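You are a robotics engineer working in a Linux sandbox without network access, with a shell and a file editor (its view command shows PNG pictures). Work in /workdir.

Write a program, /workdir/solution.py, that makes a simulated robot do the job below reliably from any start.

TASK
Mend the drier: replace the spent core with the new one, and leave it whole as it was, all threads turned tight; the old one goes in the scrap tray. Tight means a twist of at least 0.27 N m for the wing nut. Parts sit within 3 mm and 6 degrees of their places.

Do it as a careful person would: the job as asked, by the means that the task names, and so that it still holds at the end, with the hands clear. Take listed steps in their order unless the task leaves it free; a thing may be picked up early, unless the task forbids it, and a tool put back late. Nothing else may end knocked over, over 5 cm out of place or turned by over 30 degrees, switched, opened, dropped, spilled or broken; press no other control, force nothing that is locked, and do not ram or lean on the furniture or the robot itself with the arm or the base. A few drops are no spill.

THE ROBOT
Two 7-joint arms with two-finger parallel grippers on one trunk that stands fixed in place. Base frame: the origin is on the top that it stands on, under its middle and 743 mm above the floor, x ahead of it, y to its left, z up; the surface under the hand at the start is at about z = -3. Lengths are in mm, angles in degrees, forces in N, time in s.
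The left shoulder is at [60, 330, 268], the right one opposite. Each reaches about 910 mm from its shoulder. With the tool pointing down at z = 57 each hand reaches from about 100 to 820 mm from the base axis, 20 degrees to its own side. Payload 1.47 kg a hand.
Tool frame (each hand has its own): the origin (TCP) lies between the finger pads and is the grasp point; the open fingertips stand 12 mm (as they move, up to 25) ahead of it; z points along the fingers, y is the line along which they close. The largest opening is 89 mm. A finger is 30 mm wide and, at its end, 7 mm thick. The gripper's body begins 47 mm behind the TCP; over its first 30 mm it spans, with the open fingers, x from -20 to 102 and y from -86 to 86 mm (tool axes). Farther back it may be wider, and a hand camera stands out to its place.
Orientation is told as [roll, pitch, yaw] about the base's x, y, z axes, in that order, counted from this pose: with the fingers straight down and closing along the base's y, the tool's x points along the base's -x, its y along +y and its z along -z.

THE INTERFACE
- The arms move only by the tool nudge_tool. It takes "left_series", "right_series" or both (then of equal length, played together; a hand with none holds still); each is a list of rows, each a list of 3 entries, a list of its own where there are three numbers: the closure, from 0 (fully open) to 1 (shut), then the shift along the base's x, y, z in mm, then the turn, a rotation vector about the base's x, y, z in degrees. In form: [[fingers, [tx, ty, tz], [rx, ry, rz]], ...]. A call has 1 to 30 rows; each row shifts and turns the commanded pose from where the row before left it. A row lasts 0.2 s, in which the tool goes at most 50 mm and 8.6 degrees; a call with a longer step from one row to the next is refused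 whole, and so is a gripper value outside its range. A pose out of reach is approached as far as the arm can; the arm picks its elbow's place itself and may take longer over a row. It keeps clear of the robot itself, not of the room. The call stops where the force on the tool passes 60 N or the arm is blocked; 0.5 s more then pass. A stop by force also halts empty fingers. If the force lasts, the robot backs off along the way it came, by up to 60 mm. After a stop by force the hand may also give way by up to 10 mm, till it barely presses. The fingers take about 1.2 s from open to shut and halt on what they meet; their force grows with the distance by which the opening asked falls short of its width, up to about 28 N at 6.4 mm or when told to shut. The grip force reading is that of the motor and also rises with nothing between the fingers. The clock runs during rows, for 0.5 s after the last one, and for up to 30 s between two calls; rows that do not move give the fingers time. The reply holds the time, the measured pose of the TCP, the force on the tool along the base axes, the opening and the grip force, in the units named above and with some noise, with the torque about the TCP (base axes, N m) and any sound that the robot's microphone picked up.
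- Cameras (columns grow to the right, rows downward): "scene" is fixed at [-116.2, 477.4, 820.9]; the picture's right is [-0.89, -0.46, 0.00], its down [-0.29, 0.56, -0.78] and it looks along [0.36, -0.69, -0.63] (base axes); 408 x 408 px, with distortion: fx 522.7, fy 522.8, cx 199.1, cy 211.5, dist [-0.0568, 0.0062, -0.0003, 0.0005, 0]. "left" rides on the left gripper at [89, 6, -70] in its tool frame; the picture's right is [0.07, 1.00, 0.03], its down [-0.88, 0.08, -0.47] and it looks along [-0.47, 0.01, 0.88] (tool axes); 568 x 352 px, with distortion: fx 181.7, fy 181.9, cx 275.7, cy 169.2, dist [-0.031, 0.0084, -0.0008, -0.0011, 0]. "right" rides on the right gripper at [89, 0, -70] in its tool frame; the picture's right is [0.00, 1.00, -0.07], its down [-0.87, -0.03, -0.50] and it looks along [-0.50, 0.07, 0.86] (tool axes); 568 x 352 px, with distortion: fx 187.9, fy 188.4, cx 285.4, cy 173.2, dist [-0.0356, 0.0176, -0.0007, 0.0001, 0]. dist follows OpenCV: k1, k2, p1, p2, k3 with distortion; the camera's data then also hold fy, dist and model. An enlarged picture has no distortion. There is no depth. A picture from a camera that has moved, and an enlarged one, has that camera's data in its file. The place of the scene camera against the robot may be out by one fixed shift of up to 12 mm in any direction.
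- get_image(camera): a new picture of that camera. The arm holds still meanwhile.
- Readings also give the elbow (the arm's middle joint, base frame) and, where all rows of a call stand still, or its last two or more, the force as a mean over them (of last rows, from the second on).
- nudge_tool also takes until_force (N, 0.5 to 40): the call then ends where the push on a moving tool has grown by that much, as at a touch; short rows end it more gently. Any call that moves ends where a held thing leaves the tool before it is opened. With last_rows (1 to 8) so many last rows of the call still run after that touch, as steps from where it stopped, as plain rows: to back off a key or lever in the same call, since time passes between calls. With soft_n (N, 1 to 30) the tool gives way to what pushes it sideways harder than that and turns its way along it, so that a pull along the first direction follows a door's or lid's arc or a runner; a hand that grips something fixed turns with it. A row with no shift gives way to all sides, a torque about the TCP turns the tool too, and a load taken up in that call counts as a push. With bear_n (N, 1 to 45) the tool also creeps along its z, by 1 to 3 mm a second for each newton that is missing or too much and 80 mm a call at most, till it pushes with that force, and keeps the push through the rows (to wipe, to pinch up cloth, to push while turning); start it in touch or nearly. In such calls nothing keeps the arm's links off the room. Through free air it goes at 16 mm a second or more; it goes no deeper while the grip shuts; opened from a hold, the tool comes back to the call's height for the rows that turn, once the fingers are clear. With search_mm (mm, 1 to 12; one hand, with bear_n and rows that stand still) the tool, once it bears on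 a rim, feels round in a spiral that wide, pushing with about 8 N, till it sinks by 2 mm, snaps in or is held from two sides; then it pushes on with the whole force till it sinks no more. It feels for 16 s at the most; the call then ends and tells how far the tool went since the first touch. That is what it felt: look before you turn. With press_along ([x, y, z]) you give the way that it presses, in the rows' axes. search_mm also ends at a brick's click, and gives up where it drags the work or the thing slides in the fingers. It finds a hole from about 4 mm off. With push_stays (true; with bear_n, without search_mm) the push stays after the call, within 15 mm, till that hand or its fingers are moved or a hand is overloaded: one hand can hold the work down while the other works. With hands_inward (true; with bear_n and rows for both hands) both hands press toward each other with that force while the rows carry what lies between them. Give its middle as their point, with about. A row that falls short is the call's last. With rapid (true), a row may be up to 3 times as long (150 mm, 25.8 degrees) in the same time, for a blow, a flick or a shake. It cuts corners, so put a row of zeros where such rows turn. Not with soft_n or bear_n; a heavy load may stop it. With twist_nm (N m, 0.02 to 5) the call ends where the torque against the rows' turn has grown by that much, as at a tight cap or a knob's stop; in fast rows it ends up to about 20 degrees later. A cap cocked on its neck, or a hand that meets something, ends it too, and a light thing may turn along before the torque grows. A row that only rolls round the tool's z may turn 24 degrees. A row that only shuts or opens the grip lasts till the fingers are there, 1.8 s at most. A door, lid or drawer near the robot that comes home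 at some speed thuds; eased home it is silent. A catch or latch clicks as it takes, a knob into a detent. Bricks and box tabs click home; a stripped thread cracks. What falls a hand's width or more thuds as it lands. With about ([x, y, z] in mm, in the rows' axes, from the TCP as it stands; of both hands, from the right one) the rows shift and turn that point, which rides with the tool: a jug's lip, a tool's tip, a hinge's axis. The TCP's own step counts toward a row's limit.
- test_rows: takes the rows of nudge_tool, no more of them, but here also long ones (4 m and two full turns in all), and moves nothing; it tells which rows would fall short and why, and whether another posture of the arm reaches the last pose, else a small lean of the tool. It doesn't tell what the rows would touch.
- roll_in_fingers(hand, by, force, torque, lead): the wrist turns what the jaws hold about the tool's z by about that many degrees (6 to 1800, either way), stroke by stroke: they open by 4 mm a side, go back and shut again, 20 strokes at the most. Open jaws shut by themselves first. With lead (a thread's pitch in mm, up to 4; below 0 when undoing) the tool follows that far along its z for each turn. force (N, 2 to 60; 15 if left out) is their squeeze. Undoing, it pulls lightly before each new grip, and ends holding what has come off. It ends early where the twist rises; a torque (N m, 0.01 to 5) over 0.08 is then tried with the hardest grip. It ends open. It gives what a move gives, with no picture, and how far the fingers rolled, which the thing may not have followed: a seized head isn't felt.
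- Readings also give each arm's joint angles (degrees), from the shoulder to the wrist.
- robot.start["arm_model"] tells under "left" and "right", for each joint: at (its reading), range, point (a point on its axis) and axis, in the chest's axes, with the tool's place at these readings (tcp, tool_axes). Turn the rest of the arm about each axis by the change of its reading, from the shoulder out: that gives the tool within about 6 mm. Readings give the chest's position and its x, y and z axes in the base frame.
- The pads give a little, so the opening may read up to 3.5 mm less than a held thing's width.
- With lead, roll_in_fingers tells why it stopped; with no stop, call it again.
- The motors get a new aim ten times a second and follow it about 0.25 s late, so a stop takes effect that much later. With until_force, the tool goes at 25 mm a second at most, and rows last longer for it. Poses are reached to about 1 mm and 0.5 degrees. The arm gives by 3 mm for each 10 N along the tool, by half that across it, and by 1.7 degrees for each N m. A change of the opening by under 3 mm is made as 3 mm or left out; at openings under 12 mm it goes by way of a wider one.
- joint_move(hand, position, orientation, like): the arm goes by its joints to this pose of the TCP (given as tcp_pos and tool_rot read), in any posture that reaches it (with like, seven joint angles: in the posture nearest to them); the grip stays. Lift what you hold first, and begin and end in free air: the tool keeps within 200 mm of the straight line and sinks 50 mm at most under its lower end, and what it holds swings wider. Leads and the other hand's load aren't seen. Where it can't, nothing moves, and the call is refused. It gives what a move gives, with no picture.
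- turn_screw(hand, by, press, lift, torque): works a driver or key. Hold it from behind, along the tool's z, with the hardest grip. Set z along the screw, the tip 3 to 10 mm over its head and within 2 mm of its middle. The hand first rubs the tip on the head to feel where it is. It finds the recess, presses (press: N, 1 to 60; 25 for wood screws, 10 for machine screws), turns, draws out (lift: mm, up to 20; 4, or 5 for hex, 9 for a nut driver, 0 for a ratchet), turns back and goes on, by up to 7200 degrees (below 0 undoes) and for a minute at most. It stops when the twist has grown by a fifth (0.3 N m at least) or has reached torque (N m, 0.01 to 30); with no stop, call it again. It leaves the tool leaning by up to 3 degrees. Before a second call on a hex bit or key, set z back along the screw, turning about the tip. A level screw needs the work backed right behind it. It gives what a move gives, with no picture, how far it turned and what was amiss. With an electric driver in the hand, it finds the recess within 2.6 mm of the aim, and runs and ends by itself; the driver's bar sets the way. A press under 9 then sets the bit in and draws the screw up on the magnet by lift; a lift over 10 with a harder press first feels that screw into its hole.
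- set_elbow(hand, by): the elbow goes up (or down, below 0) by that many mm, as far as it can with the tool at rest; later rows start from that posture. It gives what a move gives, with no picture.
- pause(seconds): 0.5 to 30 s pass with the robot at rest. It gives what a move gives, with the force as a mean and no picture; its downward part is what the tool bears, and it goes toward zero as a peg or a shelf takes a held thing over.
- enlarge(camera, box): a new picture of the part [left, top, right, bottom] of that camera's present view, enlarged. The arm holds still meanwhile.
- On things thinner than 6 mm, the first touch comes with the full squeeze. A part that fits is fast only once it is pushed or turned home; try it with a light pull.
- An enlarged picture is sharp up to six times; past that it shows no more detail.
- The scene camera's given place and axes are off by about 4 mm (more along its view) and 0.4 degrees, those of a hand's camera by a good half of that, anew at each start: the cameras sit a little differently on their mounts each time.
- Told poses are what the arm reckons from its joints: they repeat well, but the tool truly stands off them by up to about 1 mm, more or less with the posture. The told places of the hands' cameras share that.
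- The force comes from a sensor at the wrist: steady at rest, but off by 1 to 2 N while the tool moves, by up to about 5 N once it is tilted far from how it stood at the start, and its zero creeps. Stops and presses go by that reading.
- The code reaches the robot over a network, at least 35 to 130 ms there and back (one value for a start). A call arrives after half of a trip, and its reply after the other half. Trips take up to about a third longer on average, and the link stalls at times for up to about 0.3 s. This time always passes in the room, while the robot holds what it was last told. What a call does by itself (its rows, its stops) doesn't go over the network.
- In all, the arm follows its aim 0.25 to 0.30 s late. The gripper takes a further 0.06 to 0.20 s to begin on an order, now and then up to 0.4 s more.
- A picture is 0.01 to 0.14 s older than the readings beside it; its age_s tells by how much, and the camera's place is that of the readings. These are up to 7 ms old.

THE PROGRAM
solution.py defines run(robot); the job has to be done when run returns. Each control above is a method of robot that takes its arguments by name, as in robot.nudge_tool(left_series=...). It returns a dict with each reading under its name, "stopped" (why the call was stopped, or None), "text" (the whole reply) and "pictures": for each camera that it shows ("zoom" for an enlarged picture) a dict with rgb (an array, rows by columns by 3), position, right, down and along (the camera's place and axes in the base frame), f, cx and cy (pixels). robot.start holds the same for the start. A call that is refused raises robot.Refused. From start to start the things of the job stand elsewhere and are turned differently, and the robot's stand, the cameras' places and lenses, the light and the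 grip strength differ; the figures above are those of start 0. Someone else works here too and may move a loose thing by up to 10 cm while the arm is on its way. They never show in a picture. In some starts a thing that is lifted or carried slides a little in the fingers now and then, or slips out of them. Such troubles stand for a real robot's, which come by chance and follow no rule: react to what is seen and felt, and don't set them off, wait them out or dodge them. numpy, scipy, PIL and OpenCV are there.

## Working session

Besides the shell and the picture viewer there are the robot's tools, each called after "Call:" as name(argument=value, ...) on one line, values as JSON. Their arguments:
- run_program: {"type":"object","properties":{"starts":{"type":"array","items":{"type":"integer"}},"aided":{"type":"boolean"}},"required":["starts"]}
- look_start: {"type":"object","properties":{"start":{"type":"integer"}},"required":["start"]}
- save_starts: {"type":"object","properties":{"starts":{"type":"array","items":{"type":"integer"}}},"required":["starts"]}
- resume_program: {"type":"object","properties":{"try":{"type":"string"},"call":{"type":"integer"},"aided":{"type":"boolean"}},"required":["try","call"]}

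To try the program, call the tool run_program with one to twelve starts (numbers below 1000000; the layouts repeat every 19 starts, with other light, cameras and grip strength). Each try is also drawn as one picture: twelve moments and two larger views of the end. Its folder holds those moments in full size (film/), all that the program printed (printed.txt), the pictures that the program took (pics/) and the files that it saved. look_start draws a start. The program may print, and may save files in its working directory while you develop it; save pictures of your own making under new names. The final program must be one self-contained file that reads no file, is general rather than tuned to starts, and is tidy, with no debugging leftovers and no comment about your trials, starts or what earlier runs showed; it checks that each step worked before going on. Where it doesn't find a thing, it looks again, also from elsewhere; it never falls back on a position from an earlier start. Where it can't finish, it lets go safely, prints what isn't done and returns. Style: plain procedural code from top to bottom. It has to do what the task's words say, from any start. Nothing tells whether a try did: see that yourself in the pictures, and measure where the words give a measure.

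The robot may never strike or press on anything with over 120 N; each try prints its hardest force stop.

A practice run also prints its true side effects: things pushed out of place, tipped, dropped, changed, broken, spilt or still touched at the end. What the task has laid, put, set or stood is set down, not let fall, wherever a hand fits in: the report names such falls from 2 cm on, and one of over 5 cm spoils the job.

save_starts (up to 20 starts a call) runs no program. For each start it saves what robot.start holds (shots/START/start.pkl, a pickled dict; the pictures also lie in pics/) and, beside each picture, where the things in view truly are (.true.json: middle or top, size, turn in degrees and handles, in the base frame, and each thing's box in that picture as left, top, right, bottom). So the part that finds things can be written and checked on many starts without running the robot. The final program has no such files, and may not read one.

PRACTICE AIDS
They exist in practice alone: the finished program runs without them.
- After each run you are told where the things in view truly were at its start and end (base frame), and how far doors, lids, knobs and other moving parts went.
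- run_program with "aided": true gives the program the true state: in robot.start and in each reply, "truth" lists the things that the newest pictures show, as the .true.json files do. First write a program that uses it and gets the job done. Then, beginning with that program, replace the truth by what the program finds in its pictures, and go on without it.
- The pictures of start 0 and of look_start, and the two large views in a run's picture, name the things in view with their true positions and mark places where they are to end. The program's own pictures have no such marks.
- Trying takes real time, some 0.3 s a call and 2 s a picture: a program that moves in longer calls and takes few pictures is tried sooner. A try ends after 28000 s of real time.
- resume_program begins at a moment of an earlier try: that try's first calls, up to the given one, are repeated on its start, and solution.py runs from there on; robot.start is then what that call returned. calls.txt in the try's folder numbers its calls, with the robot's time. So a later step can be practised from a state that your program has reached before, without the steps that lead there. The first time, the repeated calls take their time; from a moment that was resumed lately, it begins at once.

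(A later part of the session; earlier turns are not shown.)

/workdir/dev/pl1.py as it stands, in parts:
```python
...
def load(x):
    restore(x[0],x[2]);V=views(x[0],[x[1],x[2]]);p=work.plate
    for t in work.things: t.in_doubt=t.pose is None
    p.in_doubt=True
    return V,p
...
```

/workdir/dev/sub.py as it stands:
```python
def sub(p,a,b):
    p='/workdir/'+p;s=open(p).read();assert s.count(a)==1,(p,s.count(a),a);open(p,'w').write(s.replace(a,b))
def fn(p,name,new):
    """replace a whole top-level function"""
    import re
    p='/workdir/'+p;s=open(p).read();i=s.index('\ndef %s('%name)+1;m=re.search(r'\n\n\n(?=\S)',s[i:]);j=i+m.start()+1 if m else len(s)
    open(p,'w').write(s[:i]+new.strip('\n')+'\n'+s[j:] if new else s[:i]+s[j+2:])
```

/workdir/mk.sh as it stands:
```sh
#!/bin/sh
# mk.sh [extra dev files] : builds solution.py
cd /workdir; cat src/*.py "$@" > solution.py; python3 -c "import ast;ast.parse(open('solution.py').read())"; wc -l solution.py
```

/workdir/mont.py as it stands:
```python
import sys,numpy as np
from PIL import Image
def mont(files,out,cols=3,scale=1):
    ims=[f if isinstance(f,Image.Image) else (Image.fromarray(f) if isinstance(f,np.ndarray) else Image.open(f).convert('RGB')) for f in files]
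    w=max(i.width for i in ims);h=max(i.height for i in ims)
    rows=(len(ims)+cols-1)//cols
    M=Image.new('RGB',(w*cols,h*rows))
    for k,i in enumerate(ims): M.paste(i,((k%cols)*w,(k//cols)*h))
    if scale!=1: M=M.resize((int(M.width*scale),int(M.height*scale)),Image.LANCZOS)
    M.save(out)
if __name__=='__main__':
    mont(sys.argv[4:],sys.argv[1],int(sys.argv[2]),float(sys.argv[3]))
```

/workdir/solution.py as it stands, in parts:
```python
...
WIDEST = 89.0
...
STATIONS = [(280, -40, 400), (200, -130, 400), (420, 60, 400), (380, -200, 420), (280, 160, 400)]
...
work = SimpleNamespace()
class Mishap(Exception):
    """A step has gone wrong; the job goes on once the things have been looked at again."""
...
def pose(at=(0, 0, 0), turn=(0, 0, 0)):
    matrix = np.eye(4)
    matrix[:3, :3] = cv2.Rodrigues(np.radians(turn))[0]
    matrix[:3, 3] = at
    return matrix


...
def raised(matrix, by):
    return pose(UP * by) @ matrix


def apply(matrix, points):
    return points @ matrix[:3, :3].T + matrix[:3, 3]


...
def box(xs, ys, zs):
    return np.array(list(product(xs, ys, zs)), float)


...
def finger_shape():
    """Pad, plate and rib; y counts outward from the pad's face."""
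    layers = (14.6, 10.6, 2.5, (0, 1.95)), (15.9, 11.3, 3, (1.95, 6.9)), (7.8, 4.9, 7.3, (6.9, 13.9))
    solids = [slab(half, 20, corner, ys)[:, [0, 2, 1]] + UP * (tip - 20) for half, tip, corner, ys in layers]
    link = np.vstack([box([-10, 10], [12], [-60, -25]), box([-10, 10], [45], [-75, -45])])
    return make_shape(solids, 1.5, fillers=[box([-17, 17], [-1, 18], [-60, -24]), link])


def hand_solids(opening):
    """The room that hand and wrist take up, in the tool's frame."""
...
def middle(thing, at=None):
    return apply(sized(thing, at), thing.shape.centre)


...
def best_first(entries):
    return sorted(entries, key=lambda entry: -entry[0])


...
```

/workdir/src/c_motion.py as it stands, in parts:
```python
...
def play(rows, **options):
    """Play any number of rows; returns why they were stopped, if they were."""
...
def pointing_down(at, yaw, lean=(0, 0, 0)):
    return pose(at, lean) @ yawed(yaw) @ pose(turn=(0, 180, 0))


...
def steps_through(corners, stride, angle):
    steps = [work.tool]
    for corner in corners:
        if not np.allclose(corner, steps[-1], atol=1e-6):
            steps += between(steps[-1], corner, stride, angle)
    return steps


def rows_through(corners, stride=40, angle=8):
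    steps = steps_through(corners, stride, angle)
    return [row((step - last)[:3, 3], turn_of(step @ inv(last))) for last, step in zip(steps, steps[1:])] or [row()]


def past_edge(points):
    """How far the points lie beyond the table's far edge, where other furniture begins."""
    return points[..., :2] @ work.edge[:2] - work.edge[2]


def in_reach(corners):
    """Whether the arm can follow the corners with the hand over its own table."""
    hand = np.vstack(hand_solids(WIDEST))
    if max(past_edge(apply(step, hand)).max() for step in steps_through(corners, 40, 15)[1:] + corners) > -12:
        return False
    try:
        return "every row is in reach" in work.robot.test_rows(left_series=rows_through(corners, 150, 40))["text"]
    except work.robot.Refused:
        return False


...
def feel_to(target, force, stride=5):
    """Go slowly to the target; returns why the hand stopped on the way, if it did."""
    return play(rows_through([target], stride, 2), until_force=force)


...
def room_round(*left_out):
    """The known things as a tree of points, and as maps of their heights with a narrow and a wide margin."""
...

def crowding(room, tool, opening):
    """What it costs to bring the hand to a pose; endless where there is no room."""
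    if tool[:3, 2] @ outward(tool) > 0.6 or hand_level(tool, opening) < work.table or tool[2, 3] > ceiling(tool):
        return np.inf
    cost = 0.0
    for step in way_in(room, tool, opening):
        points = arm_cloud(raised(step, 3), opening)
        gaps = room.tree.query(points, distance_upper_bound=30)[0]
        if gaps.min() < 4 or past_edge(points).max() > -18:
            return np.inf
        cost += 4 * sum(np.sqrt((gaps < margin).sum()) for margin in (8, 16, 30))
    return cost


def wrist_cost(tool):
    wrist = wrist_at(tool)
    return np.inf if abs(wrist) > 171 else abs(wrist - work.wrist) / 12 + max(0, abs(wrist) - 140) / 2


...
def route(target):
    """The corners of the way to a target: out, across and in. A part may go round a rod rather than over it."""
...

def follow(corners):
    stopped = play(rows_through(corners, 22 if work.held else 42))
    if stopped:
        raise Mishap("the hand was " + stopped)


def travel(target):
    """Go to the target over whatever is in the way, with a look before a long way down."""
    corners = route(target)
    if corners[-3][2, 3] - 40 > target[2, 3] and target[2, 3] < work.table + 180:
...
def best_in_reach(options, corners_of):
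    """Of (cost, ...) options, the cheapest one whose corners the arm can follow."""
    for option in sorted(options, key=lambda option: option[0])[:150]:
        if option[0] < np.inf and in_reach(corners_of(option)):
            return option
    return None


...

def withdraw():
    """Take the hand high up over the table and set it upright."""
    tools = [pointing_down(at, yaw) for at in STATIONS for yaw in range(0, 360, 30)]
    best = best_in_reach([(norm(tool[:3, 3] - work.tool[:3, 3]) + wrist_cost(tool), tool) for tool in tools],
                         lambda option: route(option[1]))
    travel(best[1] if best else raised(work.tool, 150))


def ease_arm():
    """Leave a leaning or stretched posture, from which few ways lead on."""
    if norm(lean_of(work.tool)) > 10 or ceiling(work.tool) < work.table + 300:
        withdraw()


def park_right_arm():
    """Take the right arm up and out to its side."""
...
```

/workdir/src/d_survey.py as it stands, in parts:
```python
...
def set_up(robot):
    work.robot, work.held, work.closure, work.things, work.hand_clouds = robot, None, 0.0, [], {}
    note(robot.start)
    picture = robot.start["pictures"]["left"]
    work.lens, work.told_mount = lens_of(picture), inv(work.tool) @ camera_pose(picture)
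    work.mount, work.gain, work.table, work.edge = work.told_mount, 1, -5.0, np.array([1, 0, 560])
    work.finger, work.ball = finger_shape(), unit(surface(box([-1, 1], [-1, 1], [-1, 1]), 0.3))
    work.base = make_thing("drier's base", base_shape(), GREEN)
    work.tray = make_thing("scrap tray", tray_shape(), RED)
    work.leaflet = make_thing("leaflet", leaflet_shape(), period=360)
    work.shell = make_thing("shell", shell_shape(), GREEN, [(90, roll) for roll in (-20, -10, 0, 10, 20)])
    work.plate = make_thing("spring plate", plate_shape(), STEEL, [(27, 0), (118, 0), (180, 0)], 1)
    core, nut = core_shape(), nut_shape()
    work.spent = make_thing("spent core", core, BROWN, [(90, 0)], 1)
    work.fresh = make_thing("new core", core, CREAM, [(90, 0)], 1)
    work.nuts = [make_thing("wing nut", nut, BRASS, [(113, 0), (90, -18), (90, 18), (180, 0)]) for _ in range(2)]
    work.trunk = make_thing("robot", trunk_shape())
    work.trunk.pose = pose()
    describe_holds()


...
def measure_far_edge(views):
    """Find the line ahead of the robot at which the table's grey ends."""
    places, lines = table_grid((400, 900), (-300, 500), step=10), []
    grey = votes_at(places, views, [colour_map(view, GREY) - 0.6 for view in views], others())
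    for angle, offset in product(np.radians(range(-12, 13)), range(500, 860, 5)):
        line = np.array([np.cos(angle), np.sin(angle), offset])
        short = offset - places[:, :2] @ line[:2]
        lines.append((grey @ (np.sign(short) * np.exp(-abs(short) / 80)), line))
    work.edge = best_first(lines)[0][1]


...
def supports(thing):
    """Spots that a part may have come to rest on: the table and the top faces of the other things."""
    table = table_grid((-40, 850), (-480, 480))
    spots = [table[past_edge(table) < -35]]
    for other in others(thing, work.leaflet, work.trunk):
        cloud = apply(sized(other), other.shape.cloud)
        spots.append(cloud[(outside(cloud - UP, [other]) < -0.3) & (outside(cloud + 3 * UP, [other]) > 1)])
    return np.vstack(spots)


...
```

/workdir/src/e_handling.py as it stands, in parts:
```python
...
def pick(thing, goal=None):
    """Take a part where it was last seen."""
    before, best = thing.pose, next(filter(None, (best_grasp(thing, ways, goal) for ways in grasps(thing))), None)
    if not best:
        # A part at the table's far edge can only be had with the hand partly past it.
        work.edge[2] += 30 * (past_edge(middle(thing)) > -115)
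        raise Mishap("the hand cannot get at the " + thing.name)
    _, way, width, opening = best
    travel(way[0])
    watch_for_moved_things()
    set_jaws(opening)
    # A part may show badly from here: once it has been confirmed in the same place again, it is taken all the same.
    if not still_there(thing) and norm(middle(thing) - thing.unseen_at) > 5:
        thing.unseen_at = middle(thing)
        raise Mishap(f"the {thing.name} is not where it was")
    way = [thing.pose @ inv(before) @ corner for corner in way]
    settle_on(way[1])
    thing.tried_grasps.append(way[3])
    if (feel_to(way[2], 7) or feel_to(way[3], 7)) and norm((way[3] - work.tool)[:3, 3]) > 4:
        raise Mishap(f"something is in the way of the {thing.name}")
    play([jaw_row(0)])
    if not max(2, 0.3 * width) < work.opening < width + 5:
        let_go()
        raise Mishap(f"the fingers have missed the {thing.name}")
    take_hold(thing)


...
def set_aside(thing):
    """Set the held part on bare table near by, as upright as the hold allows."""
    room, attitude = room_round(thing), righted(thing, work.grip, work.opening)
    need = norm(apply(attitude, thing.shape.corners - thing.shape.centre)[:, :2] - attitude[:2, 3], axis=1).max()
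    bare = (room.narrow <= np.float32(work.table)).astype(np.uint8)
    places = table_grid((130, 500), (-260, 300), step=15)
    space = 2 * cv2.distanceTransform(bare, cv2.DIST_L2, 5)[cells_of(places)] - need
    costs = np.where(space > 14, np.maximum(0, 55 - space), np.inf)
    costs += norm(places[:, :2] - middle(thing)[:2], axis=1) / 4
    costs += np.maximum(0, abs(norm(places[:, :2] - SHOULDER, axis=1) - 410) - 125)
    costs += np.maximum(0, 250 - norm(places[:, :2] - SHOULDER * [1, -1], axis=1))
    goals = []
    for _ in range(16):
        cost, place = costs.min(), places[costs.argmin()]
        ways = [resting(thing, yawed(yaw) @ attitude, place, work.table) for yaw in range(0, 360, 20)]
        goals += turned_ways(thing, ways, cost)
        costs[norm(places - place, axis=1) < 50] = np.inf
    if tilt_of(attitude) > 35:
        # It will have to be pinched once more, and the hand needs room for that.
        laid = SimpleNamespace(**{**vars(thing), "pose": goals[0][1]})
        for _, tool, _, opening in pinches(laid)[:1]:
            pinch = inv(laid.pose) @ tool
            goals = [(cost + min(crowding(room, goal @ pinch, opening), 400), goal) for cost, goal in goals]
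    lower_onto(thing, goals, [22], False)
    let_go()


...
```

```bash
cd /workdir && cp -r src old/src_v9b 2>/dev/null; grep -a -n "fallen short" runs/037_start3/log.txt | head -2; n=$(grep -a -n "fallen short" runs/037_start3/log.txt | head -1 | cut -d: -f1); sed -n "$((n-16)),$((n+6))p" runs/037_start3/log.txt | cut -c1-230; sed -n '212,226p' runs/037_start3/calls.txt | cut -c1-250
```

```text
43: 409.9  PRINT Mishap: the hand has fallen short of its target.
49: 417.8  PRINT Mishap: the hand has fallen short of its target.
 323.2   identify -> 0.22 wing nut [ 147.6 -331.4   11. ] foot 10.5 yaw 1.7 tilt 87.4 | true [148, -333, 6] foot -2.0 yaw -177.0 tilt 90 v36-37  q 0.77 l 0.29 c184 cpu 3.8
 341.0   identify -> 0.12 wing nut [ 147.7 -330.8    7.2] foot 7.2 yaw 2.8 tilt 90.0 | true [148, -333, 6] foot -2.0 yaw -177.0 tilt 90 v39-40  q 0.53 l 0.22 c196 cpu 0.5
 341.0   identify -> 0.12 wing nut [ 147.7 -331.     6. ] foot 6.6 yaw 2.9 tilt 92.8 | true [148, -333, 6] foot -2.0 yaw -177.0 tilt 90 v39-40  q 0.52 l 0.24 c196 cpu 7.6
 341.0  hunt -> True wing nut [ 147.7 -331.     6. ] foot 6.6 yaw 2.9 tilt 92.8 | true [148, -333, 6] foot -2.0 yaw -177.0 tilt 90 v32-40   c196 cpu 83.7
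 341.0   x left hand would fall short: row 3, 4 (row 3: the arm is stretched; short by 27.0 mm and 12.0 degrees; another posture of the arm r
 389.6   identify -> 0.0 new core [ 332.6 -216.    39.2] foot -1.8 yaw -0.8 tilt 0.7 | true [333, -217, 39] foot -2.0 yaw -5.0 tilt 0 v41-41  q 0.60 l 0.00 c209 cpu 0.1
 393.6   still_there -> True wing nut [ 147.9 -332.3    6. ] foot 6.6 yaw 4.7 tilt 92.8 | true [148, -333, 6] foot -2.0 yaw -177.0 tilt 90 v43-43  q 0.53 l 0.16 c213 cpu 0.1
 396.2   . {} [163.4, -326.1, 58.7] 176.5 F [13.1, 7.3, 5.2] Tz -0.36 w 39.2  
 398.8   elbow [140.0, 87.1, 419.9] [71.3, 49.1, 2.7, 82.6, 42.4, 49.2, 45.0]
 402.4  PRINT Mishap: the fingers have missed the wing nut.
 402.4  x left hand would fall short: row 1, 2, 3, 4, 5, 6 (row 1: the arm would meet the robot's body; short by 11.0 mm and 1.0 degrees; an
 402.4  x left hand would fall short: row 1, 2, 3, 4, 5, 6, 7, 8, 9, 10 (row 1: the arm would meet the robot's body; short by 11.0 mm and 1.
 402.4  x left hand would fall short: row 1, 2, 3, 4, 5, 6, 7, 8, 9 (row 1: the arm would meet the robot's body; short by 11.0 mm and 1.0 de
 402.4  x left hand would fall short: row 1, 2, 3, 4, 5, 6, 7, 8 (row 1: the arm would meet the robot's body; short by 11.0 mm and 1.0 degre
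 402.4  x left hand would fall short: row 1, 2, 3, 4, 5, 6, 7, 8 (row 1: the arm would meet the robot's body; short by 11.0 mm and 1.0 degre
 402.4  x left hand would fall short: row 1, 2, 3, 4, 5, 6, 7, 8 (row 1: the arm would meet the robot's body; short by 11.0 mm and 1.0 degre
 409.9  PRINT Mishap: the hand has fallen short of its target.
 409.9  x left hand would fall short: row 2, 3, 4, 5, 6, 7, 8 (row 2: the arm would meet the robot's body; short by 107.0 mm and 0.0 degrees
 409.9  x left hand would fall short: row 2, 3, 4, 5, 6, 7, 8 (row 2: the arm would meet the robot's body; short by 107.0 mm and 0.0 degrees
 409.9  x left hand would fall short: row 2, 3, 4, 5, 6, 7, 8 (row 2: the arm would meet the robot's body; short by 107.0 mm and 0.0 degrees
 409.9  x left hand would fall short: row 2, 3, 4, 5, 6 (row 2: the arm would meet the robot's body; short by 107.0 mm and 0.0 degrees; anot
 409.9  x left hand would fall short: row 2, 3, 4, 5, 6, 7, 8 (row 2: the arm would meet the robot's body; short by 107.0 mm and 0.0 degrees
 417.8  PRINT Mishap: the hand has fallen short of its target.
212 393.6 s nudge_tool
213 393.6 s enlarge
214 394.7 s nudge_tool
215 395.4 s nudge_tool
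216 396.2 s nudge_tool
217 398.1 s nudge_tool
218 398.8 s nudge_tool
219 400.6 s nudge_tool
220 402.4 s nudge_tool
221 402.6 s test_rows
222 402.7 s test_rows
223 402.8 s test_rows
224 402.9 s test_rows
225 403.1 s test_rows
226 403.2 s test_rows
```

```bash
cd /workdir && ls dev; cat dev/off.py; cat dev/drop.py; cat dev/plans.py; cat /tmp/pl.txt; cat lg.sh
```

```text
P2.pkl
debug.py
dims.json
drop.py
e1.py
e2.py
e3.py
e4.py
e5.py
e6.py
e7.py
e8.py
exp_posture.py
exp_reach.py
f1.py
f2.py
f3.py
fitlib.py
g1.py
g10.py
g11.py
g12.py
g2.py
g3.py
g4.py
g5.py
g6.py
g7.py
g8.py
g9.py
h1.py
h2.py
h3.py
h4.py
h5.py
h6.py
h7.py
h8.py
h9.py
hb.py
hb2.py
i1.py
i2.py
kin.py
lint.py
off.py
p1.py
p2.py
pl1.py
pl2.py
pl3.py
pl4.py
pl5.py
plans.py
sc.py
shapes.py
stop.py
sub.py
t1.py
t2.py
t3.py
xlib.py
"""offline harness: exec the src files, load saved pictures"""
import pickle,glob,sys,time
sys.path.insert(0,'/workdir')
from mont import mont
for _f in sorted(glob.glob('/workdir/src/*.py')): exec(compile(open(_f).read(),_f,'exec'))
np.set_printoptions(precision=1,suppress=True,linewidth=200)
def toolof(st):
    T=pose(st['left_tcp_pos']);T[:3,:3]=Rotation.from_euler('xyz',st['left_tool_rot'],degrees=True).as_matrix()@np.diag([-1.,1,-1]);return T
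def loadviews(files,reset=True):
    P=[pickle.load(open(f,'rb')) for f in files]
    if reset:
        work.things=[];work.finger=finger_shape();work.told_mount=inv(toolof(P[0]['state']))@camera_pose(P[0]);work.mount=work.told_mount.copy();work.table=-5.
    V=[make_view(p,p['state']['left_gripper_width']) for p in P]
    for v,p in zip(V,P): v.truth=p.get('truth');v.rgb=p['rgb']
    return V
def truth(V):
    T={}
    for v in V:
        for t in v.truth or []:
            if 'centre' in t: T.setdefault(t['name'],{})[t['centre'][1]]=t
    return {k:[x[j] for j in sorted(x)] for k,x in T.items()}
def overlay(v,things=None,z=1):
    im=(255*(np.clip(v.image,0,255)/255)**0.75).astype(np.uint8)
    if z!=1: im=cv2.resize(im,None,fx=z,fy=z)
    for t in (others() if things is None else things):
        m=match_edges(v,t,3)
        if not m: continue
        u=project(v.lens,apply(to_camera(v)@sized(t),m.points));ok=(abs(misses([m]))<1.3)&(m.trust>.25)
        for a,o in zip(u,ok):
            x,y=np.round((a+.5)*z-.5).astype(int);im[y:y+1,x:x+1]=(0,255,255) if o else (255,0,255)
    return im
def desc(t,at=None):
    at=t.pose if at is None else at
    return '%s %s foot %.1f yaw %.1f tilt %.1f size %s'%(t.name,middle(t,at),at[2,3],bearing(at[:3,0]),tilt_of(at),(t.size*100))
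import os
def rundir(start): return sorted(glob.glob('/workdir/runs/*_start%s'%start))[-1] if str(start).isdigit() else '/workdir/runs/'+start
def restore(start,n):
    """set up work as it was when view n was taken"""
    p=pickle.load(open(rundir(start)+'/v%03d.pkl'%n,'rb'))
    if not hasattr(work,'nuts'):
        set_up(SimpleNamespace(start=pickle.load(open('/workdir/shots/0/start.pkl','rb'))))
    for k,v in p['work'].items(): setattr(work,k,v)
    for t,(a,s) in zip(work.things,p['things']): t.pose,t.size=a,s
    work.held=([t for t,h in zip(work.things,p['held']) if h]+[None])[0]; work.opening=p['opening']
    for nut,side in zip(work.nuts,(-1,1)): nut.side,nut.snug,nut.tight=side,False,False
    return p
def views(start,ns):
    V=[]
    for n in ns:
        p=pickle.load(open(rundir(start)+'/v%03d.pkl'%n,'rb'));p['rgb']=cv2.imdecode(p['rgb'],1)
        v=make_view(p,p['opening'],p.get('gain',1));v.rgb=p['rgb'];v.truth=p['truth'];v.n=n;V.append(v)
    return V
def sheet(name,ims,cols=2):
    ims=[np.dstack([i]*3) if i.ndim==2 else i for i in ims];ims=[i if i.dtype==np.uint8 else (np.clip(i,0,1)*255).astype(np.uint8) for i in ims]
    ims=[cv2.resize(i,ims[0].shape[1::-1]) for i in ims];ims+=[0*ims[0]]*(-len(ims)%cols)
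    cv2.imwrite(name,np.vstack([np.hstack(ims[i:i+cols]) for i in range(0,len(ims),cols)])[...,::-1])


# ======== deliberate drops (development only)
_PLANS = {(373.4, 118.4, 406.3, 333.4, -205.7, 452.6): [('spring plate', 1, 'across', 0.2), ('spent core', 1, 'across', 0.6)], (371.4, 121.6, 367.6, 364.8, -142.5, 411.8): [('shell', 1, 'across', 0.3)], (379.4, 94.1, 343.9, 326.2, -216.1, 375.5): [('wing nut', 2, 'across', 0.25), ('new core', 1, 'across', 0.4)], (353.7, 169.0, 424.4, 373.5, -116.9, 364.5): [('spring plate', 1, 'across', 0.25)], (366.5, 138.5, 414.7, 419.1, -263.7, 384.8): [('spring plate', 1, 'across', 0.35), ('wing nut', 3, 'across', 0.5)], (388.9, 52.3, 333.2, 306.6, -242.3, 439.6): [('spring plate', 2, 'across', 0.4), ('wing nut', 1, 'across', 0.15)], (390.6, -29.6, 332.9, 373.3, -419.3, 420.9): [('shell', 1, 'rise', 100), ('spring plate', 2, 'across', 0.75)], (373.5, 117.7, 445.0, 359.6, -153.5, 443.1): [('new core', 1, 'across', 0.7), ('wing nut', 4, 'across', 0.8)], (384.3, 77.6, 374.6, 317.3, -228.9, 385.6): [('shell', 2, 'across', 0.3)], (319.3, 26.9, 365.7, 299.0, -252.9, 434.7): [('spent core', 1, 'across', 0.15), ('spring plate', 1, 'across', 0.7)], (319.2, 30.4, 366.5, 379.0, -351.4, 393.2): [('wing nut', 2, 'across', 0.6), ('shell', 1, 'across', 0.7)], (391.0, -23.3, 365.2, 365.6, -429.9, 421.3): [('spring plate', 1, 'across', 0.15), ('new core', 1, 'across', 0.2)]}
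_D.picks = {}; _D.plan = None; _D.armed = None
_pick0 = pick
def pick(thing, goal=None):
    r = _pick0(thing, goal)
    if _D.plan is None:
        key = np.r_[work.robot.start['left_tcp_pos'], work.robot.start['right_tcp_pos']]
        _D.plan = sum([p for k, p in _PLANS.items() if norm(key - k) < 3], [])
    return r
_take_hold0 = take_hold
def take_hold(thing):
    _take_hold0(thing); _D.at = work.tool[:3, 3].copy()
_lower0 = lower_onto
def lower_onto(thing, *a):
    if _D.plan is None:
        key = np.r_[work.robot.start['left_tcp_pos'], work.robot.start['right_tcp_pos']]
        _D.plan = sum([p for k, p in _PLANS.items() if norm(key - k) < 3], [])
    n = _D.picks[thing.name] = _D.picks.get(thing.name, 0) + 1
    _D.armed = ([p for p in _D.plan if p[:2] == (thing.name, n)] + [None])[0]
    try: return _lower0(thing, *a)
    finally: _D.armed = None
_getattr0 = _Proxy.__getattr__
def _getattr(s, name):
    f = _getattr0(s, name)
    if name != 'nudge_tool' or not _D.armed or not work.held: return f
    def g(**k):
        rows = k['left_series']; P = work.tool[:3, 3] + np.cumsum([r[1] for r in rows], axis=0) - _D.at
        goal = (work.held.clues[-1] @ inv(work.grip))[:3, 3] - _D.at
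        hit = np.flatnonzero(P[:, 2] >= _D.armed[3] if _D.armed[2] == 'rise' else norm(P[:, :2], axis=1) >= _D.armed[3] * norm(goal[:2]))
        if _D.armed[2] == 'rise' and not len(hit): hit = np.flatnonzero(norm(P[:, :2], axis=1) > 3)[:1] - 1
        if not len(hit): return f(**k)
        f(left_series=rows[:max(hit[0], 0) + 1]); _say('DROP', _D.armed, P[hit[0]] + _D.at); _D.armed = None
        f(left_series=[[0, [0, 0, 0], [0, 0, 0]]]); f(left_series=[[0, [0, 0, 20], [0, 0, 0]]] * 2)
        return f(left_series=[[1, [0, 0, 0], [0, 0, 0]]])
    return g
_Proxy.__getattr__ = _getattr
import pickle,sys,re,numpy as np
plans=eval(open(sys.argv[1]).read());out={}
for s,p in plans.items():
    st=pickle.load(open('/workdir/shots/%d/start.pkl'%s,'rb'))
    out[tuple(st['left_tcp_pos'])+tuple(st['right_tcp_pos'])]=p
t=open('/workdir/dev/drop.py').read()
t=re.sub(r'_PLANS = \{.*\}\n','_PLANS = %r\n'%out,t,count=1);open('/workdir/dev/drop.py','w').write(t);print(list(plans))
{4:[('spring plate',1,'across',0.2),('spent core',1,'across',0.6)],
 5:[('shell',1,'across',0.3)],
 14:[('wing nut',2,'across',0.25),('new core',1,'across',0.4)],
 12:[('spring plate',1,'across',0.25)],
 0:[('spring plate',1,'across',0.35),('wing nut',3,'across',0.5)],
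 3:[('spring plate',2,'across',0.4),('wing nut',1,'across',0.15)],
 10:[('shell',1,'rise',100),('spring plate',2,'across',0.75)],
 13:[('new core',1,'across',0.7),('wing nut',4,'across',0.8)],
 16:[('shell',2,'across',0.3)],
 17:[('spent core',1,'across',0.15),('spring plate',1,'across',0.7)],
 18:[('wing nut',2,'across',0.6),('shell',1,'across',0.7)],
 1:[('spring plate',1,'across',0.15),('new core',1,'across',0.2)]}
#!/bin/bash
# lg.sh start [from [to]] : compact log of the last run of that start
d=$(ls -d /workdir/runs/*_start$1 | tail -1)
awk -v a=${2:-0} -v b=${3:-99999} '$1>=a && $1<=b' $d/log.txt | grep -v "twist_nm': 0.12.*[0-9]  $" | grep -v " straight " | sed -e 's/  */ /g' -e 's/stopped in row [0-9]* (left hand): the//' -e 's/ cpu [0-9.]*//' -e 's/\[ /[/g' | cut -c1-${W:-200}
```

```bash
cd /workdir && cat > /tmp/p.py <<'EOF'
exec(open('dev/sub.py').read())
sub('src/d_survey.py', '''    work.finger, work.ball = finger_shape()''', '''    work.leeway, work.knocks = 0, []
    work.finger, work.ball = finger_shape()''')
sub('src/d_survey.py', '''    """Find the line ahead of the robot at which the table's grey ends."""''',
 '''    """Find the line ahead of the robot at which the table's grey ends; the hand stays short of the posts there."""''')
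sub('src/d_survey.py', '''    work.edge = best_first(lines)[0][1]
''', '''    work.edge = best_first(lines)[0][1] - (0, 0, 40)
''')
sub('src/d_survey.py', 'np.array([1, 0, 560])', 'np.array([1, 0, 545])')
sub('src/d_survey.py', 'table[past_edge(table) < -35]', 'table[past_edge(table) < 5]')
sub('src/c_motion.py', '''    """How far the points lie beyond the table's far edge, where other furniture begins."""''',
 '''    """How far the points lie beyond the free part of the table, where other furniture begins."""''')
fn('src/c_motion.py', 'in_reach', '''
def overreach(corners):
    """How far the hand gets beyond the free part of the table on its way."""
    hand = np.vstack(hand_solids(WIDEST))
    return max(past_edge(apply(step, hand)).max() for step in steps_through(corners, 40, 15)[1:] + corners)


def in_reach(corners):
    """Whether the arm can follow the corners with the hand over its own table."""
    if overreach(corners) > work.leeway + 6:
        return False
    try:
        return "every row is in reach" in work.robot.test_rows(left_series=rows_through(corners, 150, 40))["text"]
    except work.robot.Refused:
        return False
''')
sub('src/c_motion.py', '''def crowding(room, tool, opening):''', '''def near_knock(tool):
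    return any(norm((tool - knock)[:3, 3]) < 60 for knock in work.knocks)


def crowding(room, tool, opening):''')
sub('src/c_motion.py', '''    cost = 0.0
    for step in way_in''', '''    cost = 300.0 * near_knock(tool)
    for step in way_in''')
sub('src/c_motion.py', 'past_edge(points).max() > -18', 'past_edge(points).max() > work.leeway')
fn('src/c_motion.py', 'follow', '''
def follow(corners):
    """Go through the corners; near other furniture, and where it has been stopped before, the hand feels its way."""
    wary = overreach(corners) > 6 or any(near_knock(step) for step in steps_through(corners, 40, 15))
    stopped = play(rows_through(corners, 22 if work.held else 42), **({"until_force": 15} if wary else {}))
    if stopped:
        work.knocks.append(work.tool)
        raise Mishap("the hand was " + stopped)
''')
fn('src/c_motion.py', 'withdraw', '''
def withdraw():
    """Take the hand high up over the table and set it upright; while no way leads there, edge towards it."""
    tools = [pointing_down(at, yaw) for at in STATIONS for yaw in range(0, 360, 30)]
    for _ in range(4):
        best = best_in_reach([(norm(tool[:3, 3] - work.tool[:3, 3]) + wrist_cost(tool), tool) for tool in tools],
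                             lambda option: route(option[1]))
        if best:
            return travel(best[1])
        room, steps = room_round(work.held), [pose(shift) @ work.tool for shift in box(*[[0, -40, 40]] * 2, [15, 60])]
        best = best_in_reach([(min(crowding(room, step, work.opening), 300) + norm(step[:3, 3] - STATIONS[0]), step)
                              for step in steps], lambda option: [option[1]])
        feel_to(best[1] if best else raised(work.tool, 60), 15, 10)
    raise Mishap("the hand does not get free")
''')
sub('src/e_handling.py', '''        work.edge[2] += 30 * (past_edge(middle(thing)) > -115)''', '''        work.leeway += 30 * (past_edge(middle(thing)) > work.leeway - 100)''')
sub('src/e_handling.py', '''    goals = []
    for _ in range(16):''', '''    costs += np.maximum(0, past_edge(places) + 130)
    goals = []
    for _ in range(16):''')
EOF
python3 /tmp/p.py && ./mk.sh && python3 dev/lint.py; awk 'length>120' solution.py
```

```text
1789 solution.py
unused top ['run'] dups []
attrs never read set()
```

```bash
cd /workdir && python3 - <<'EOF'
exec(open('dev/sub.py').read())
sub('src/d_survey.py', 'np.array([1, 0, 545])', 'np.array([1, 0, 540])')
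import pickle,base64
p=pickle.load(open('runs/037_start3/v043.pkl','rb'))
d={k:p[k] for k in ('work','things','held')}
d['work']={k:(vars(v) if k=='lens' else v) for k,v in d['work'].items()}
s='''

# ======== resume (development only)
import base64 as _b64
_S = _pk.loads(_b64.b64decode(%r))
def set_up(robot, _old=set_up):
    robot.start = dict(robot.start); robot.start['pictures'] = robot.get_image(camera='left')['pictures']
    _old(robot)
    for k in ('mount', 'told_mount', 'table', 'grey', 'gain'): setattr(work, k, _S['work'][k])
    work.edge = _S['work']['edge'] - (0, 0, 40)
    for t, (a, s) in zip(work.things, _S['things']): t.pose, t.size = a, s
    for nut, side in zip(work.nuts, (-1, 1)): nut.side, nut.snug, nut.tight = side, False, False
    work.closure = 1 - work.opening / WIDEST
def park_right_arm(): pass
def survey(): pass
''' % base64.b64encode(pickle.dumps(d))
open('dev/resume.py','w').write(s)
EOF
./mk.sh dev/debug.py dev/resume.py
```

```text
1898 solution.py
```

Call:
resume_program(try="037_start3", call=220, aided=true)

```text
start 3: the program ran to its end; ended at 1137 s after 1178 calls; force stops 0; side effects: none; picture: runs/038_start3/film.png
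truly, at the start (base frame, mm): new core middle [333.0, -217.0, 39.0], turned -5.0 degrees; drier shell middle [347.0, -80.0, 110.0], turned -83.0 degrees; wing nut middle [340.0, -21.0, 167.0], turned -65.0 degrees; wing nut middle [354.0, -140.0, 166.0], turned -83.0 degrees; scrap tray top [431.0, 183.0, 2.0], turned -74.0 degrees; scrap tray middle [431.0, 183.0, 15.0], turned -74.0 degrees
truly, at the end (base frame, mm): new core middle [333.0, -217.0, 39.0], turned -5.0 degrees; wing nut middle [141.0, -335.0, 6.0], turned -144.0 degrees
Mishap: the wing nut is not where it was.
Mishap: the fingers have missed the wing nut.
Mishap: something is in the way of the wing nut.
Mishap: the fingers have missed the wing nut.
Mishap: there is no room to set down the wing nut.
Mishap: there is no room to set down the wing nut.
Mishap: there is no room to set down the wing nut.
Mishap: there is no room to set down the wing nut.
Mishap: there is no room to set down the wing nut.
Mishap: there is no room to set down the wing nut.
Mishap: there is no room to set down the wing nut.
Mishap: there is no room to set down the wing nut.
Mishap: there is no room to set down the wing nut.
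Mishap: there is no room to set down the wing nut.
Mishap: there is no room to set down the wing nut.
Stopped: the job does not get on. Not done: set a wing nut aside; take a wing nut off; set the shell aside; set the spring plate aside; put the spent core in the scrap tray; put the new core in its place; put the spring plate in its place; put the shell in its place; put a wing nut on; tighten a wing nut; put a wing nut on; tighten a wing nut.
```

```bash
cd /workdir && W=210 ./lg.sh 3 0 2000 | uniq -f1 | head -70
```

```text
 0.0 x left hand would fall short: row 1, 2, 3, 4, 5, 6 (row 1: the arm would meet the robot's body; short by 11.0 mm and 1.0 degrees; an
 0.0 x left hand would fall short: row 1, 2, 3, 4, 5, 6, 7, 8, 9, 10 (row 1: the arm would meet the robot's body; short by 11.0 mm and 1.
 0.0 x left hand would fall short: row 1, 2, 3, 4, 5, 6, 7, 8, 9 (row 1: the arm would meet the robot's body; short by 11.0 mm and 1.0 de
 0.0 x left hand would fall short: row 1, 2, 3, 4, 5, 6, 7, 8 (row 1: the arm would meet the robot's body; short by 11.0 mm and 1.0 degre
 412.0 x left hand would fall short: row 2, 3, 4, 5, 6 (row 2: the arm would meet the robot's body; short by 107.0 mm and 0.0 degrees; anot
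 412.0 x left hand would fall short: row 2, 3, 4, 5, 6 (row 2: the arm would meet the robot's body; short by 107.0 mm and 0.0 degrees; no c
 412.0 x left hand would fall short: row 2, 3, 4, 5, 6, 7 (row 2: the arm would meet the robot's body; short by 107.0 mm and 0.0 degrees; a
 412.0 x left hand would fall short: row 2, 3, 4, 5, 6, 9 (row 2: the arm would meet the robot's body; short by 107.0 mm and 0.0 degrees; a
 412.0 x left hand would fall short: row 2, 3, 4, 5, 6, 7, 8 (row 2: the arm would meet the robot's body; short by 107.0 mm and 0.0 degrees
 435.3 identify -> 0.25 shell [347.8 -79.7 113.2] foot 40.9 yaw 96.8 tilt 0.0 | true [347, -80, 110] foot 39.0 yaw -83.0 tilt 0 v0-1 q 0.87 l 0.29 c128
 443.1 identify -> 0.25 scrap tray [431. 183.8 15.8] foot 0.2 yaw 16.0 tilt 0.0 | true [431, 183, 15] foot -2.0 yaw -74.0 tilt 0 v2-3 q 0.75 l 0.34 c135
 456.8 identify -> 0.28 new core [333. -216.3 39.7] foot -1.3 yaw -1.1 tilt 0.4 | true [333, -217, 39] foot -2.0 yaw -5.0 tilt 0 v4-5 q 0.78 l 0.36 c143
 471.1 identify -> 0.0 wing nut [147.7 -331. 8. ] foot 8.6 yaw 2.9 tilt 92.8 | true [142, -330, 6] foot -2.0 yaw -162.0 tilt 90 v7-8 q 0.45 l 0.17 c155
 471.1 identify -> 0.12 wing nut [142.7 -329.6 4.6] foot 5.3 yaw 18.3 tilt 93.0 | true [142, -330, 6] foot -2.0 yaw -162.0 tilt 90 v7-8 q 0.53 l 0.24 c155
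 483.9 identify -> 0.31 wing nut [340.9 -20.2 168.9] foot 156.4 yaw 114.8 tilt 0.1 | true [340, -21, 167] foot 155.0 yaw -65.0 tilt 0 v9-10 q 0.86 l 0.36 c161
 517.2 identify -> 0.0 new core [333. -216.3 39.7] foot -1.3 yaw -1.1 tilt 0.4 | true [333, -217, 39] foot -2.0 yaw -5.0 tilt 0 v11-11 q 0.59 l 0.00 c164
 521.5 still_there -> False wing nut [142.7 -329.6 4.6] foot 5.3 yaw 18.3 tilt 93.0 | true [142, -330, 6] foot -2.0 yaw -162.0 tilt 90 v13-13 q 0.46 l 0.13 c168
 521.5 PRINT Mishap: the wing nut is not where it was.
 521.5 x left hand would fall short: row 2, 3 (row 2: the arm would meet the other arm; short by 90.0 mm and 0.0 degrees; another posture o
 521.5 x left hand would fall short: row 2, 3, 4 (row 2: the arm would meet the other arm; short by 90.0 mm and 0.0 degrees; no clear postu
 521.5 x left hand would fall short: row 2 (row 2: the arm would meet the other arm; short by 90.0 mm and 0.0 degrees; another posture of t
 521.5 x left hand would fall short: row 2, 3 (row 2: the arm would meet the other arm; short by 90.0 mm and 0.0 degrees; another posture o
 542.8 identify -> 0.26 shell [347.5 -79.6 113.1] foot 40.8 yaw 96.8 tilt 0.0 | true [347, -80, 110] foot 39.0 yaw -83.0 tilt 0 v14-15 q 0.87 l 0.30 c237
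 552.0 identify -> 0.25 scrap tray [431.3 183.8 16.4] foot 1.0 yaw 16.1 tilt 0.0 | true [431, 183, 15] foot -2.0 yaw -74.0 tilt 0 v16-17 q 0.72 l 0.35 c245
 564.6 identify -> 0.23 new core [333.1 -215.5 38.9] foot -2.1 yaw -1.5 tilt 0.8 | true [333, -217, 39] foot -2.0 yaw -5.0 tilt 0 v18-19 q 0.67 l 0.35 c253
 583.0 identify -> 0.2 wing nut [143.5 -329.1 8.7] foot 8.6 yaw 18.1 tilt 89.6 | true [142, -330, 6] foot -2.0 yaw -162.0 tilt 90 v21-22 q 0.64 l 0.32 c266
 589.0 identify -> 0.32 wing nut [340.6 -20.2 168.6] foot 156.1 yaw 114.6 tilt 0.1 | true [340, -21, 167] foot 155.0 yaw -65.0 tilt 0 v23-24 q 0.90 l 0.35 c272
 629.1 identify -> 0.0 new core [333.1 -215.5 38.9] foot -2.1 yaw -1.5 tilt 0.8 | true [333, -217, 39] foot -2.0 yaw -5.0 tilt 0 v25-25 q 0.57 l 0.00 c277
 633.0 still_there -> True wing nut [145.7 -328.8 8.7] foot 8.6 yaw 18.9 tilt 89.6 | true [142, -330, 6] foot -2.0 yaw -162.0 tilt 90 v27-27 q 0.66 l 0.23 c281
 634.1 elbow [152.2, 91.0, 418.9] [67.7, 49.4, 6.1, 76.1, 30.4, 57.9, 73.4]
 634.8 . {} [165.9, -320.4, 54.7] -161.1 F [10.5, 7.6, 5.6] Tz -0.29 w 36.4 
 635.6 . {} [166.1, -321.8, 54.9] -161.1 F [12.7, 8.7, 5.1] Tz -0.33 w 36.4 
 639.7 . {} [159.1, -328.8, 34.7] -161.0 F [0.7, -2.3, -0.5] Tz 0.02 w 0.0 the held thing left the tool; the comman 
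 641.0 PRINT Mishap: the fingers have missed the wing nut.
 641.0 x left hand would fall short: row 2, 3, 4, 5, 6, 7, 8 (row 2: the arm would meet the robot's body; short by 107.0 mm and 0.0 degrees
 641.0 x left hand would fall short: row 2, 3, 4, 5, 6 (row 2: the arm would meet the robot's body; short by 107.0 mm and 0.0 degrees; no c
 641.0 x left hand would fall short: row 2, 3, 4, 5, 6, 7 (row 2: the arm would meet the robot's body; short by 107.0 mm and 0.0 degrees; a
 641.0 x left hand would fall short: row 2, 3, 4, 5, 6 (row 2: the arm would meet the robot's body; short by 107.0 mm and 0.0 degrees; anot
 641.0 x left hand would fall short: row 2, 3, 4, 5, 6, 7, 8 (row 2: the arm would meet the robot's body; short by 107.0 mm and 0.0 degrees
 641.0 x left hand would fall short: row 1 (row 1: the arm would meet the robot's body; short by 72.0 mm and 0.0 degrees; another posture o
 662.2 identify -> 0.25 shell [347.4 -79.9 112.9] foot 40.6 yaw 96.8 tilt 0.0 | true [347, -80, 110] foot 39.0 yaw -83.0 tilt 0 v28-29 q 0.86 l 0.30 c356
 671.5 identify -> 0.24 scrap tray [431.2 183.9 16.1] foot 0.5 yaw 16.1 tilt 0.0 | true [431, 183, 15] foot -2.0 yaw -74.0 tilt 0 v30-31 q 0.71 l 0.34 c364
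 683.2 identify -> 0.24 new core [333.5 -215.7 40.3] foot -0.8 yaw -1.2 tilt 0.7 | true [333, -217, 39] foot -2.0 yaw -5.0 tilt 0 v32-33 q 0.70 l 0.35 c372
 697.4 identify -> 0.15 wing nut [141.1 -331.8 7.7] foot 7.6 yaw 23.4 tilt 89.4 | true [141, -333, 6] foot -2.0 yaw -155.0 tilt 90 v35-36 q 0.57 l 0.27 c384
 710.8 identify -> 0.27 wing nut [341.1 -19.8 169.3] foot 156.8 yaw 114.8 tilt 0.2 | true [340, -21, 167] foot 155.0 yaw -65.0 tilt 0 v37-38 q 0.80 l 0.34 c390
 747.5 identify -> 0.0 new core [333.5 -215.7 40.3] foot -0.8 yaw -1.2 tilt 0.7 | true [333, -217, 39] foot -2.0 yaw -5.0 tilt 0 v39-39 q 0.09 l 0.00 c395
 751.5 still_there -> True wing nut [142.4 -332.9 7.7] foot 7.6 yaw 25.2 tilt 89.4 | true [141, -333, 6] foot -2.0 yaw -155.0 tilt 90 v41-41 q 0.83 l 0.26 c399
 754.2 . {} [160.6, -332.9, 61.2] 167.0 F [14.6, -2.8, 6.3] Tz 0.2 w 44.8 
 755.7 . {'until_force': 7} [162.2, -333.4, 54.4] 166.8 F [0.5, 0.1, -0.2] Tz 0.01 w 44.0 the force on the tool changed by as much 
 755.7 PRINT Mishap: something is in the way of the wing nut.
 755.7 x left hand would fall short: row 3 (row 3: the arm is stretched; short by 11.0 mm and 0.0 degrees; another posture of the arm reach
 755.7 x left hand would fall short: row 3, 4, 5, 6, 7 (row 3: the arm is stretched; short by 11.0 mm and 0.0 degrees; no clear posture rea
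 755.7 x left hand would fall short: row 3 (row 3: the arm is stretched; short by 11.0 mm and 0.0 degrees; another posture of the arm reach
 777.9 identify -> 0.26 shell [347.6 -79.9 113.1] foot 40.8 yaw 96.8 tilt 0.0 | true [347, -80, 110] foot 39.0 yaw -83.0 tilt 0 v42-43 q 0.88 l 0.29 c472
 787.5 identify -> 0.26 scrap tray [430.9 184. 15.7] foot 0.0 yaw 16.1 tilt 0.0 | true [431, 183, 15] foot -2.0 yaw -74.0 tilt 0 v44-45 q 0.74 l 0.35 c479
 799.6 identify -> 0.26 new core [333.2 -216.2 39.7] foot -1.3 yaw -1.6 tilt 0.3 | true [333, -217, 39] foot -2.0 yaw -5.0 tilt 0 v46-47 q 0.79 l 0.34 c487
 818.1 identify -> 0.13 wing nut [141.2 -332.3 5. ] foot 4.7 yaw 25.3 tilt 88.7 | true [141, -333, 6] foot -2.0 yaw -155.0 tilt 90 v49-50 q 0.52 l 0.25 c500
 818.1 identify -> 0.15 wing nut [141.2 -332.4 4.1] foot 3.3 yaw 24.7 tilt 86.0 | true [141, -333, 6] foot -2.0 yaw -155.0 tilt 90 v49-50 q 0.59 l 0.25 c500
 830.8 identify -> 0.19 wing nut [339.8 -19.4 169.6] foot 157.1 yaw 115.4 tilt 1.0 | true [340, -21, 167] foot 155.0 yaw -65.0 tilt 0 v51-52 q 0.69 l 0.28 c506
 869.2 identify -> 0.0 new core [333.2 -216.2 39.7] foot -1.3 yaw -1.6 tilt 0.3 | true [333, -217, 39] foot -2.0 yaw -5.0 tilt 0 v53-53 q 0.11 l 0.00 c512
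 873.2 still_there -> True wing nut [135.1 -333.9 4.1] foot 3.3 yaw 25.1 tilt 86.0 | true [141, -333, 6] foot -2.0 yaw -155.0 tilt 90 v55-55 q 0.52 l 0.16 c516
 879.9 PRINT Mishap: the fingers have missed the wing nut.
 892.4 identify -> 0.25 shell [347.6 -79.8 113. ] foot 40.7 yaw 96.8 tilt 0.1 | true [347, -80, 110] foot 39.0 yaw -83.0 tilt 0 v56-57 q 0.84 l 0.30 c532
 900.2 identify -> 0.26 scrap tray [431.2 183.9 16.2] foot 0.9 yaw 16.1 tilt 0.0 | true [431, 183, 15] foot -2.0 yaw -74.0 tilt 0 v58-59 q 0.74 l 0.35 c539
 911.0 identify -> 0.28 new core [333.6 -215.8 40.1] foot -1.0 yaw -1.4 tilt 0.2 | true [333, -217, 39] foot -2.0 yaw -5.0 tilt 0 v60-61 q 0.78 l 0.36 c546
 931.3 identify -> 0.11 wing nut [141.8 -331.8 6.1] foot 6.2 yaw 25.6 tilt 90.4 | true [141, -333, 6] foot -2.0 yaw -155.0 tilt 90 v63-64 q 0.54 l 0.20 c559
 931.3 identify -> 0.1 wing nut [141.6 -332.6 5.3] foot 4.5 yaw 24.0 tilt 86.3 | true [141, -333, 6] foot -2.0 yaw -155.0 tilt 90 v63-64 q 0.54 l 0.20 c559
 945.0 identify -> 0.32 wing nut [340.6 -20. 168.4] foot 155.9 yaw 114.7 tilt 0.1 | true [340, -21, 167] foot 155.0 yaw -65.0 tilt 0 v65-66 q 0.90 l 0.35 c565
 984.3 elbow [139.1, 65.0, 378.0] [72.5, 58.2, 4.4, 55.8, 15.2, 73.9, 64.4]
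 985.9 still_there -> False wing nut [141.6 -332.6 5.3] foot 4.5 yaw 24.0 tilt 86.3 | true [141, -333, 6] foot -2.0 yaw -155.0 tilt 90 v68-68 q 0.40 l 0.19 c572
```

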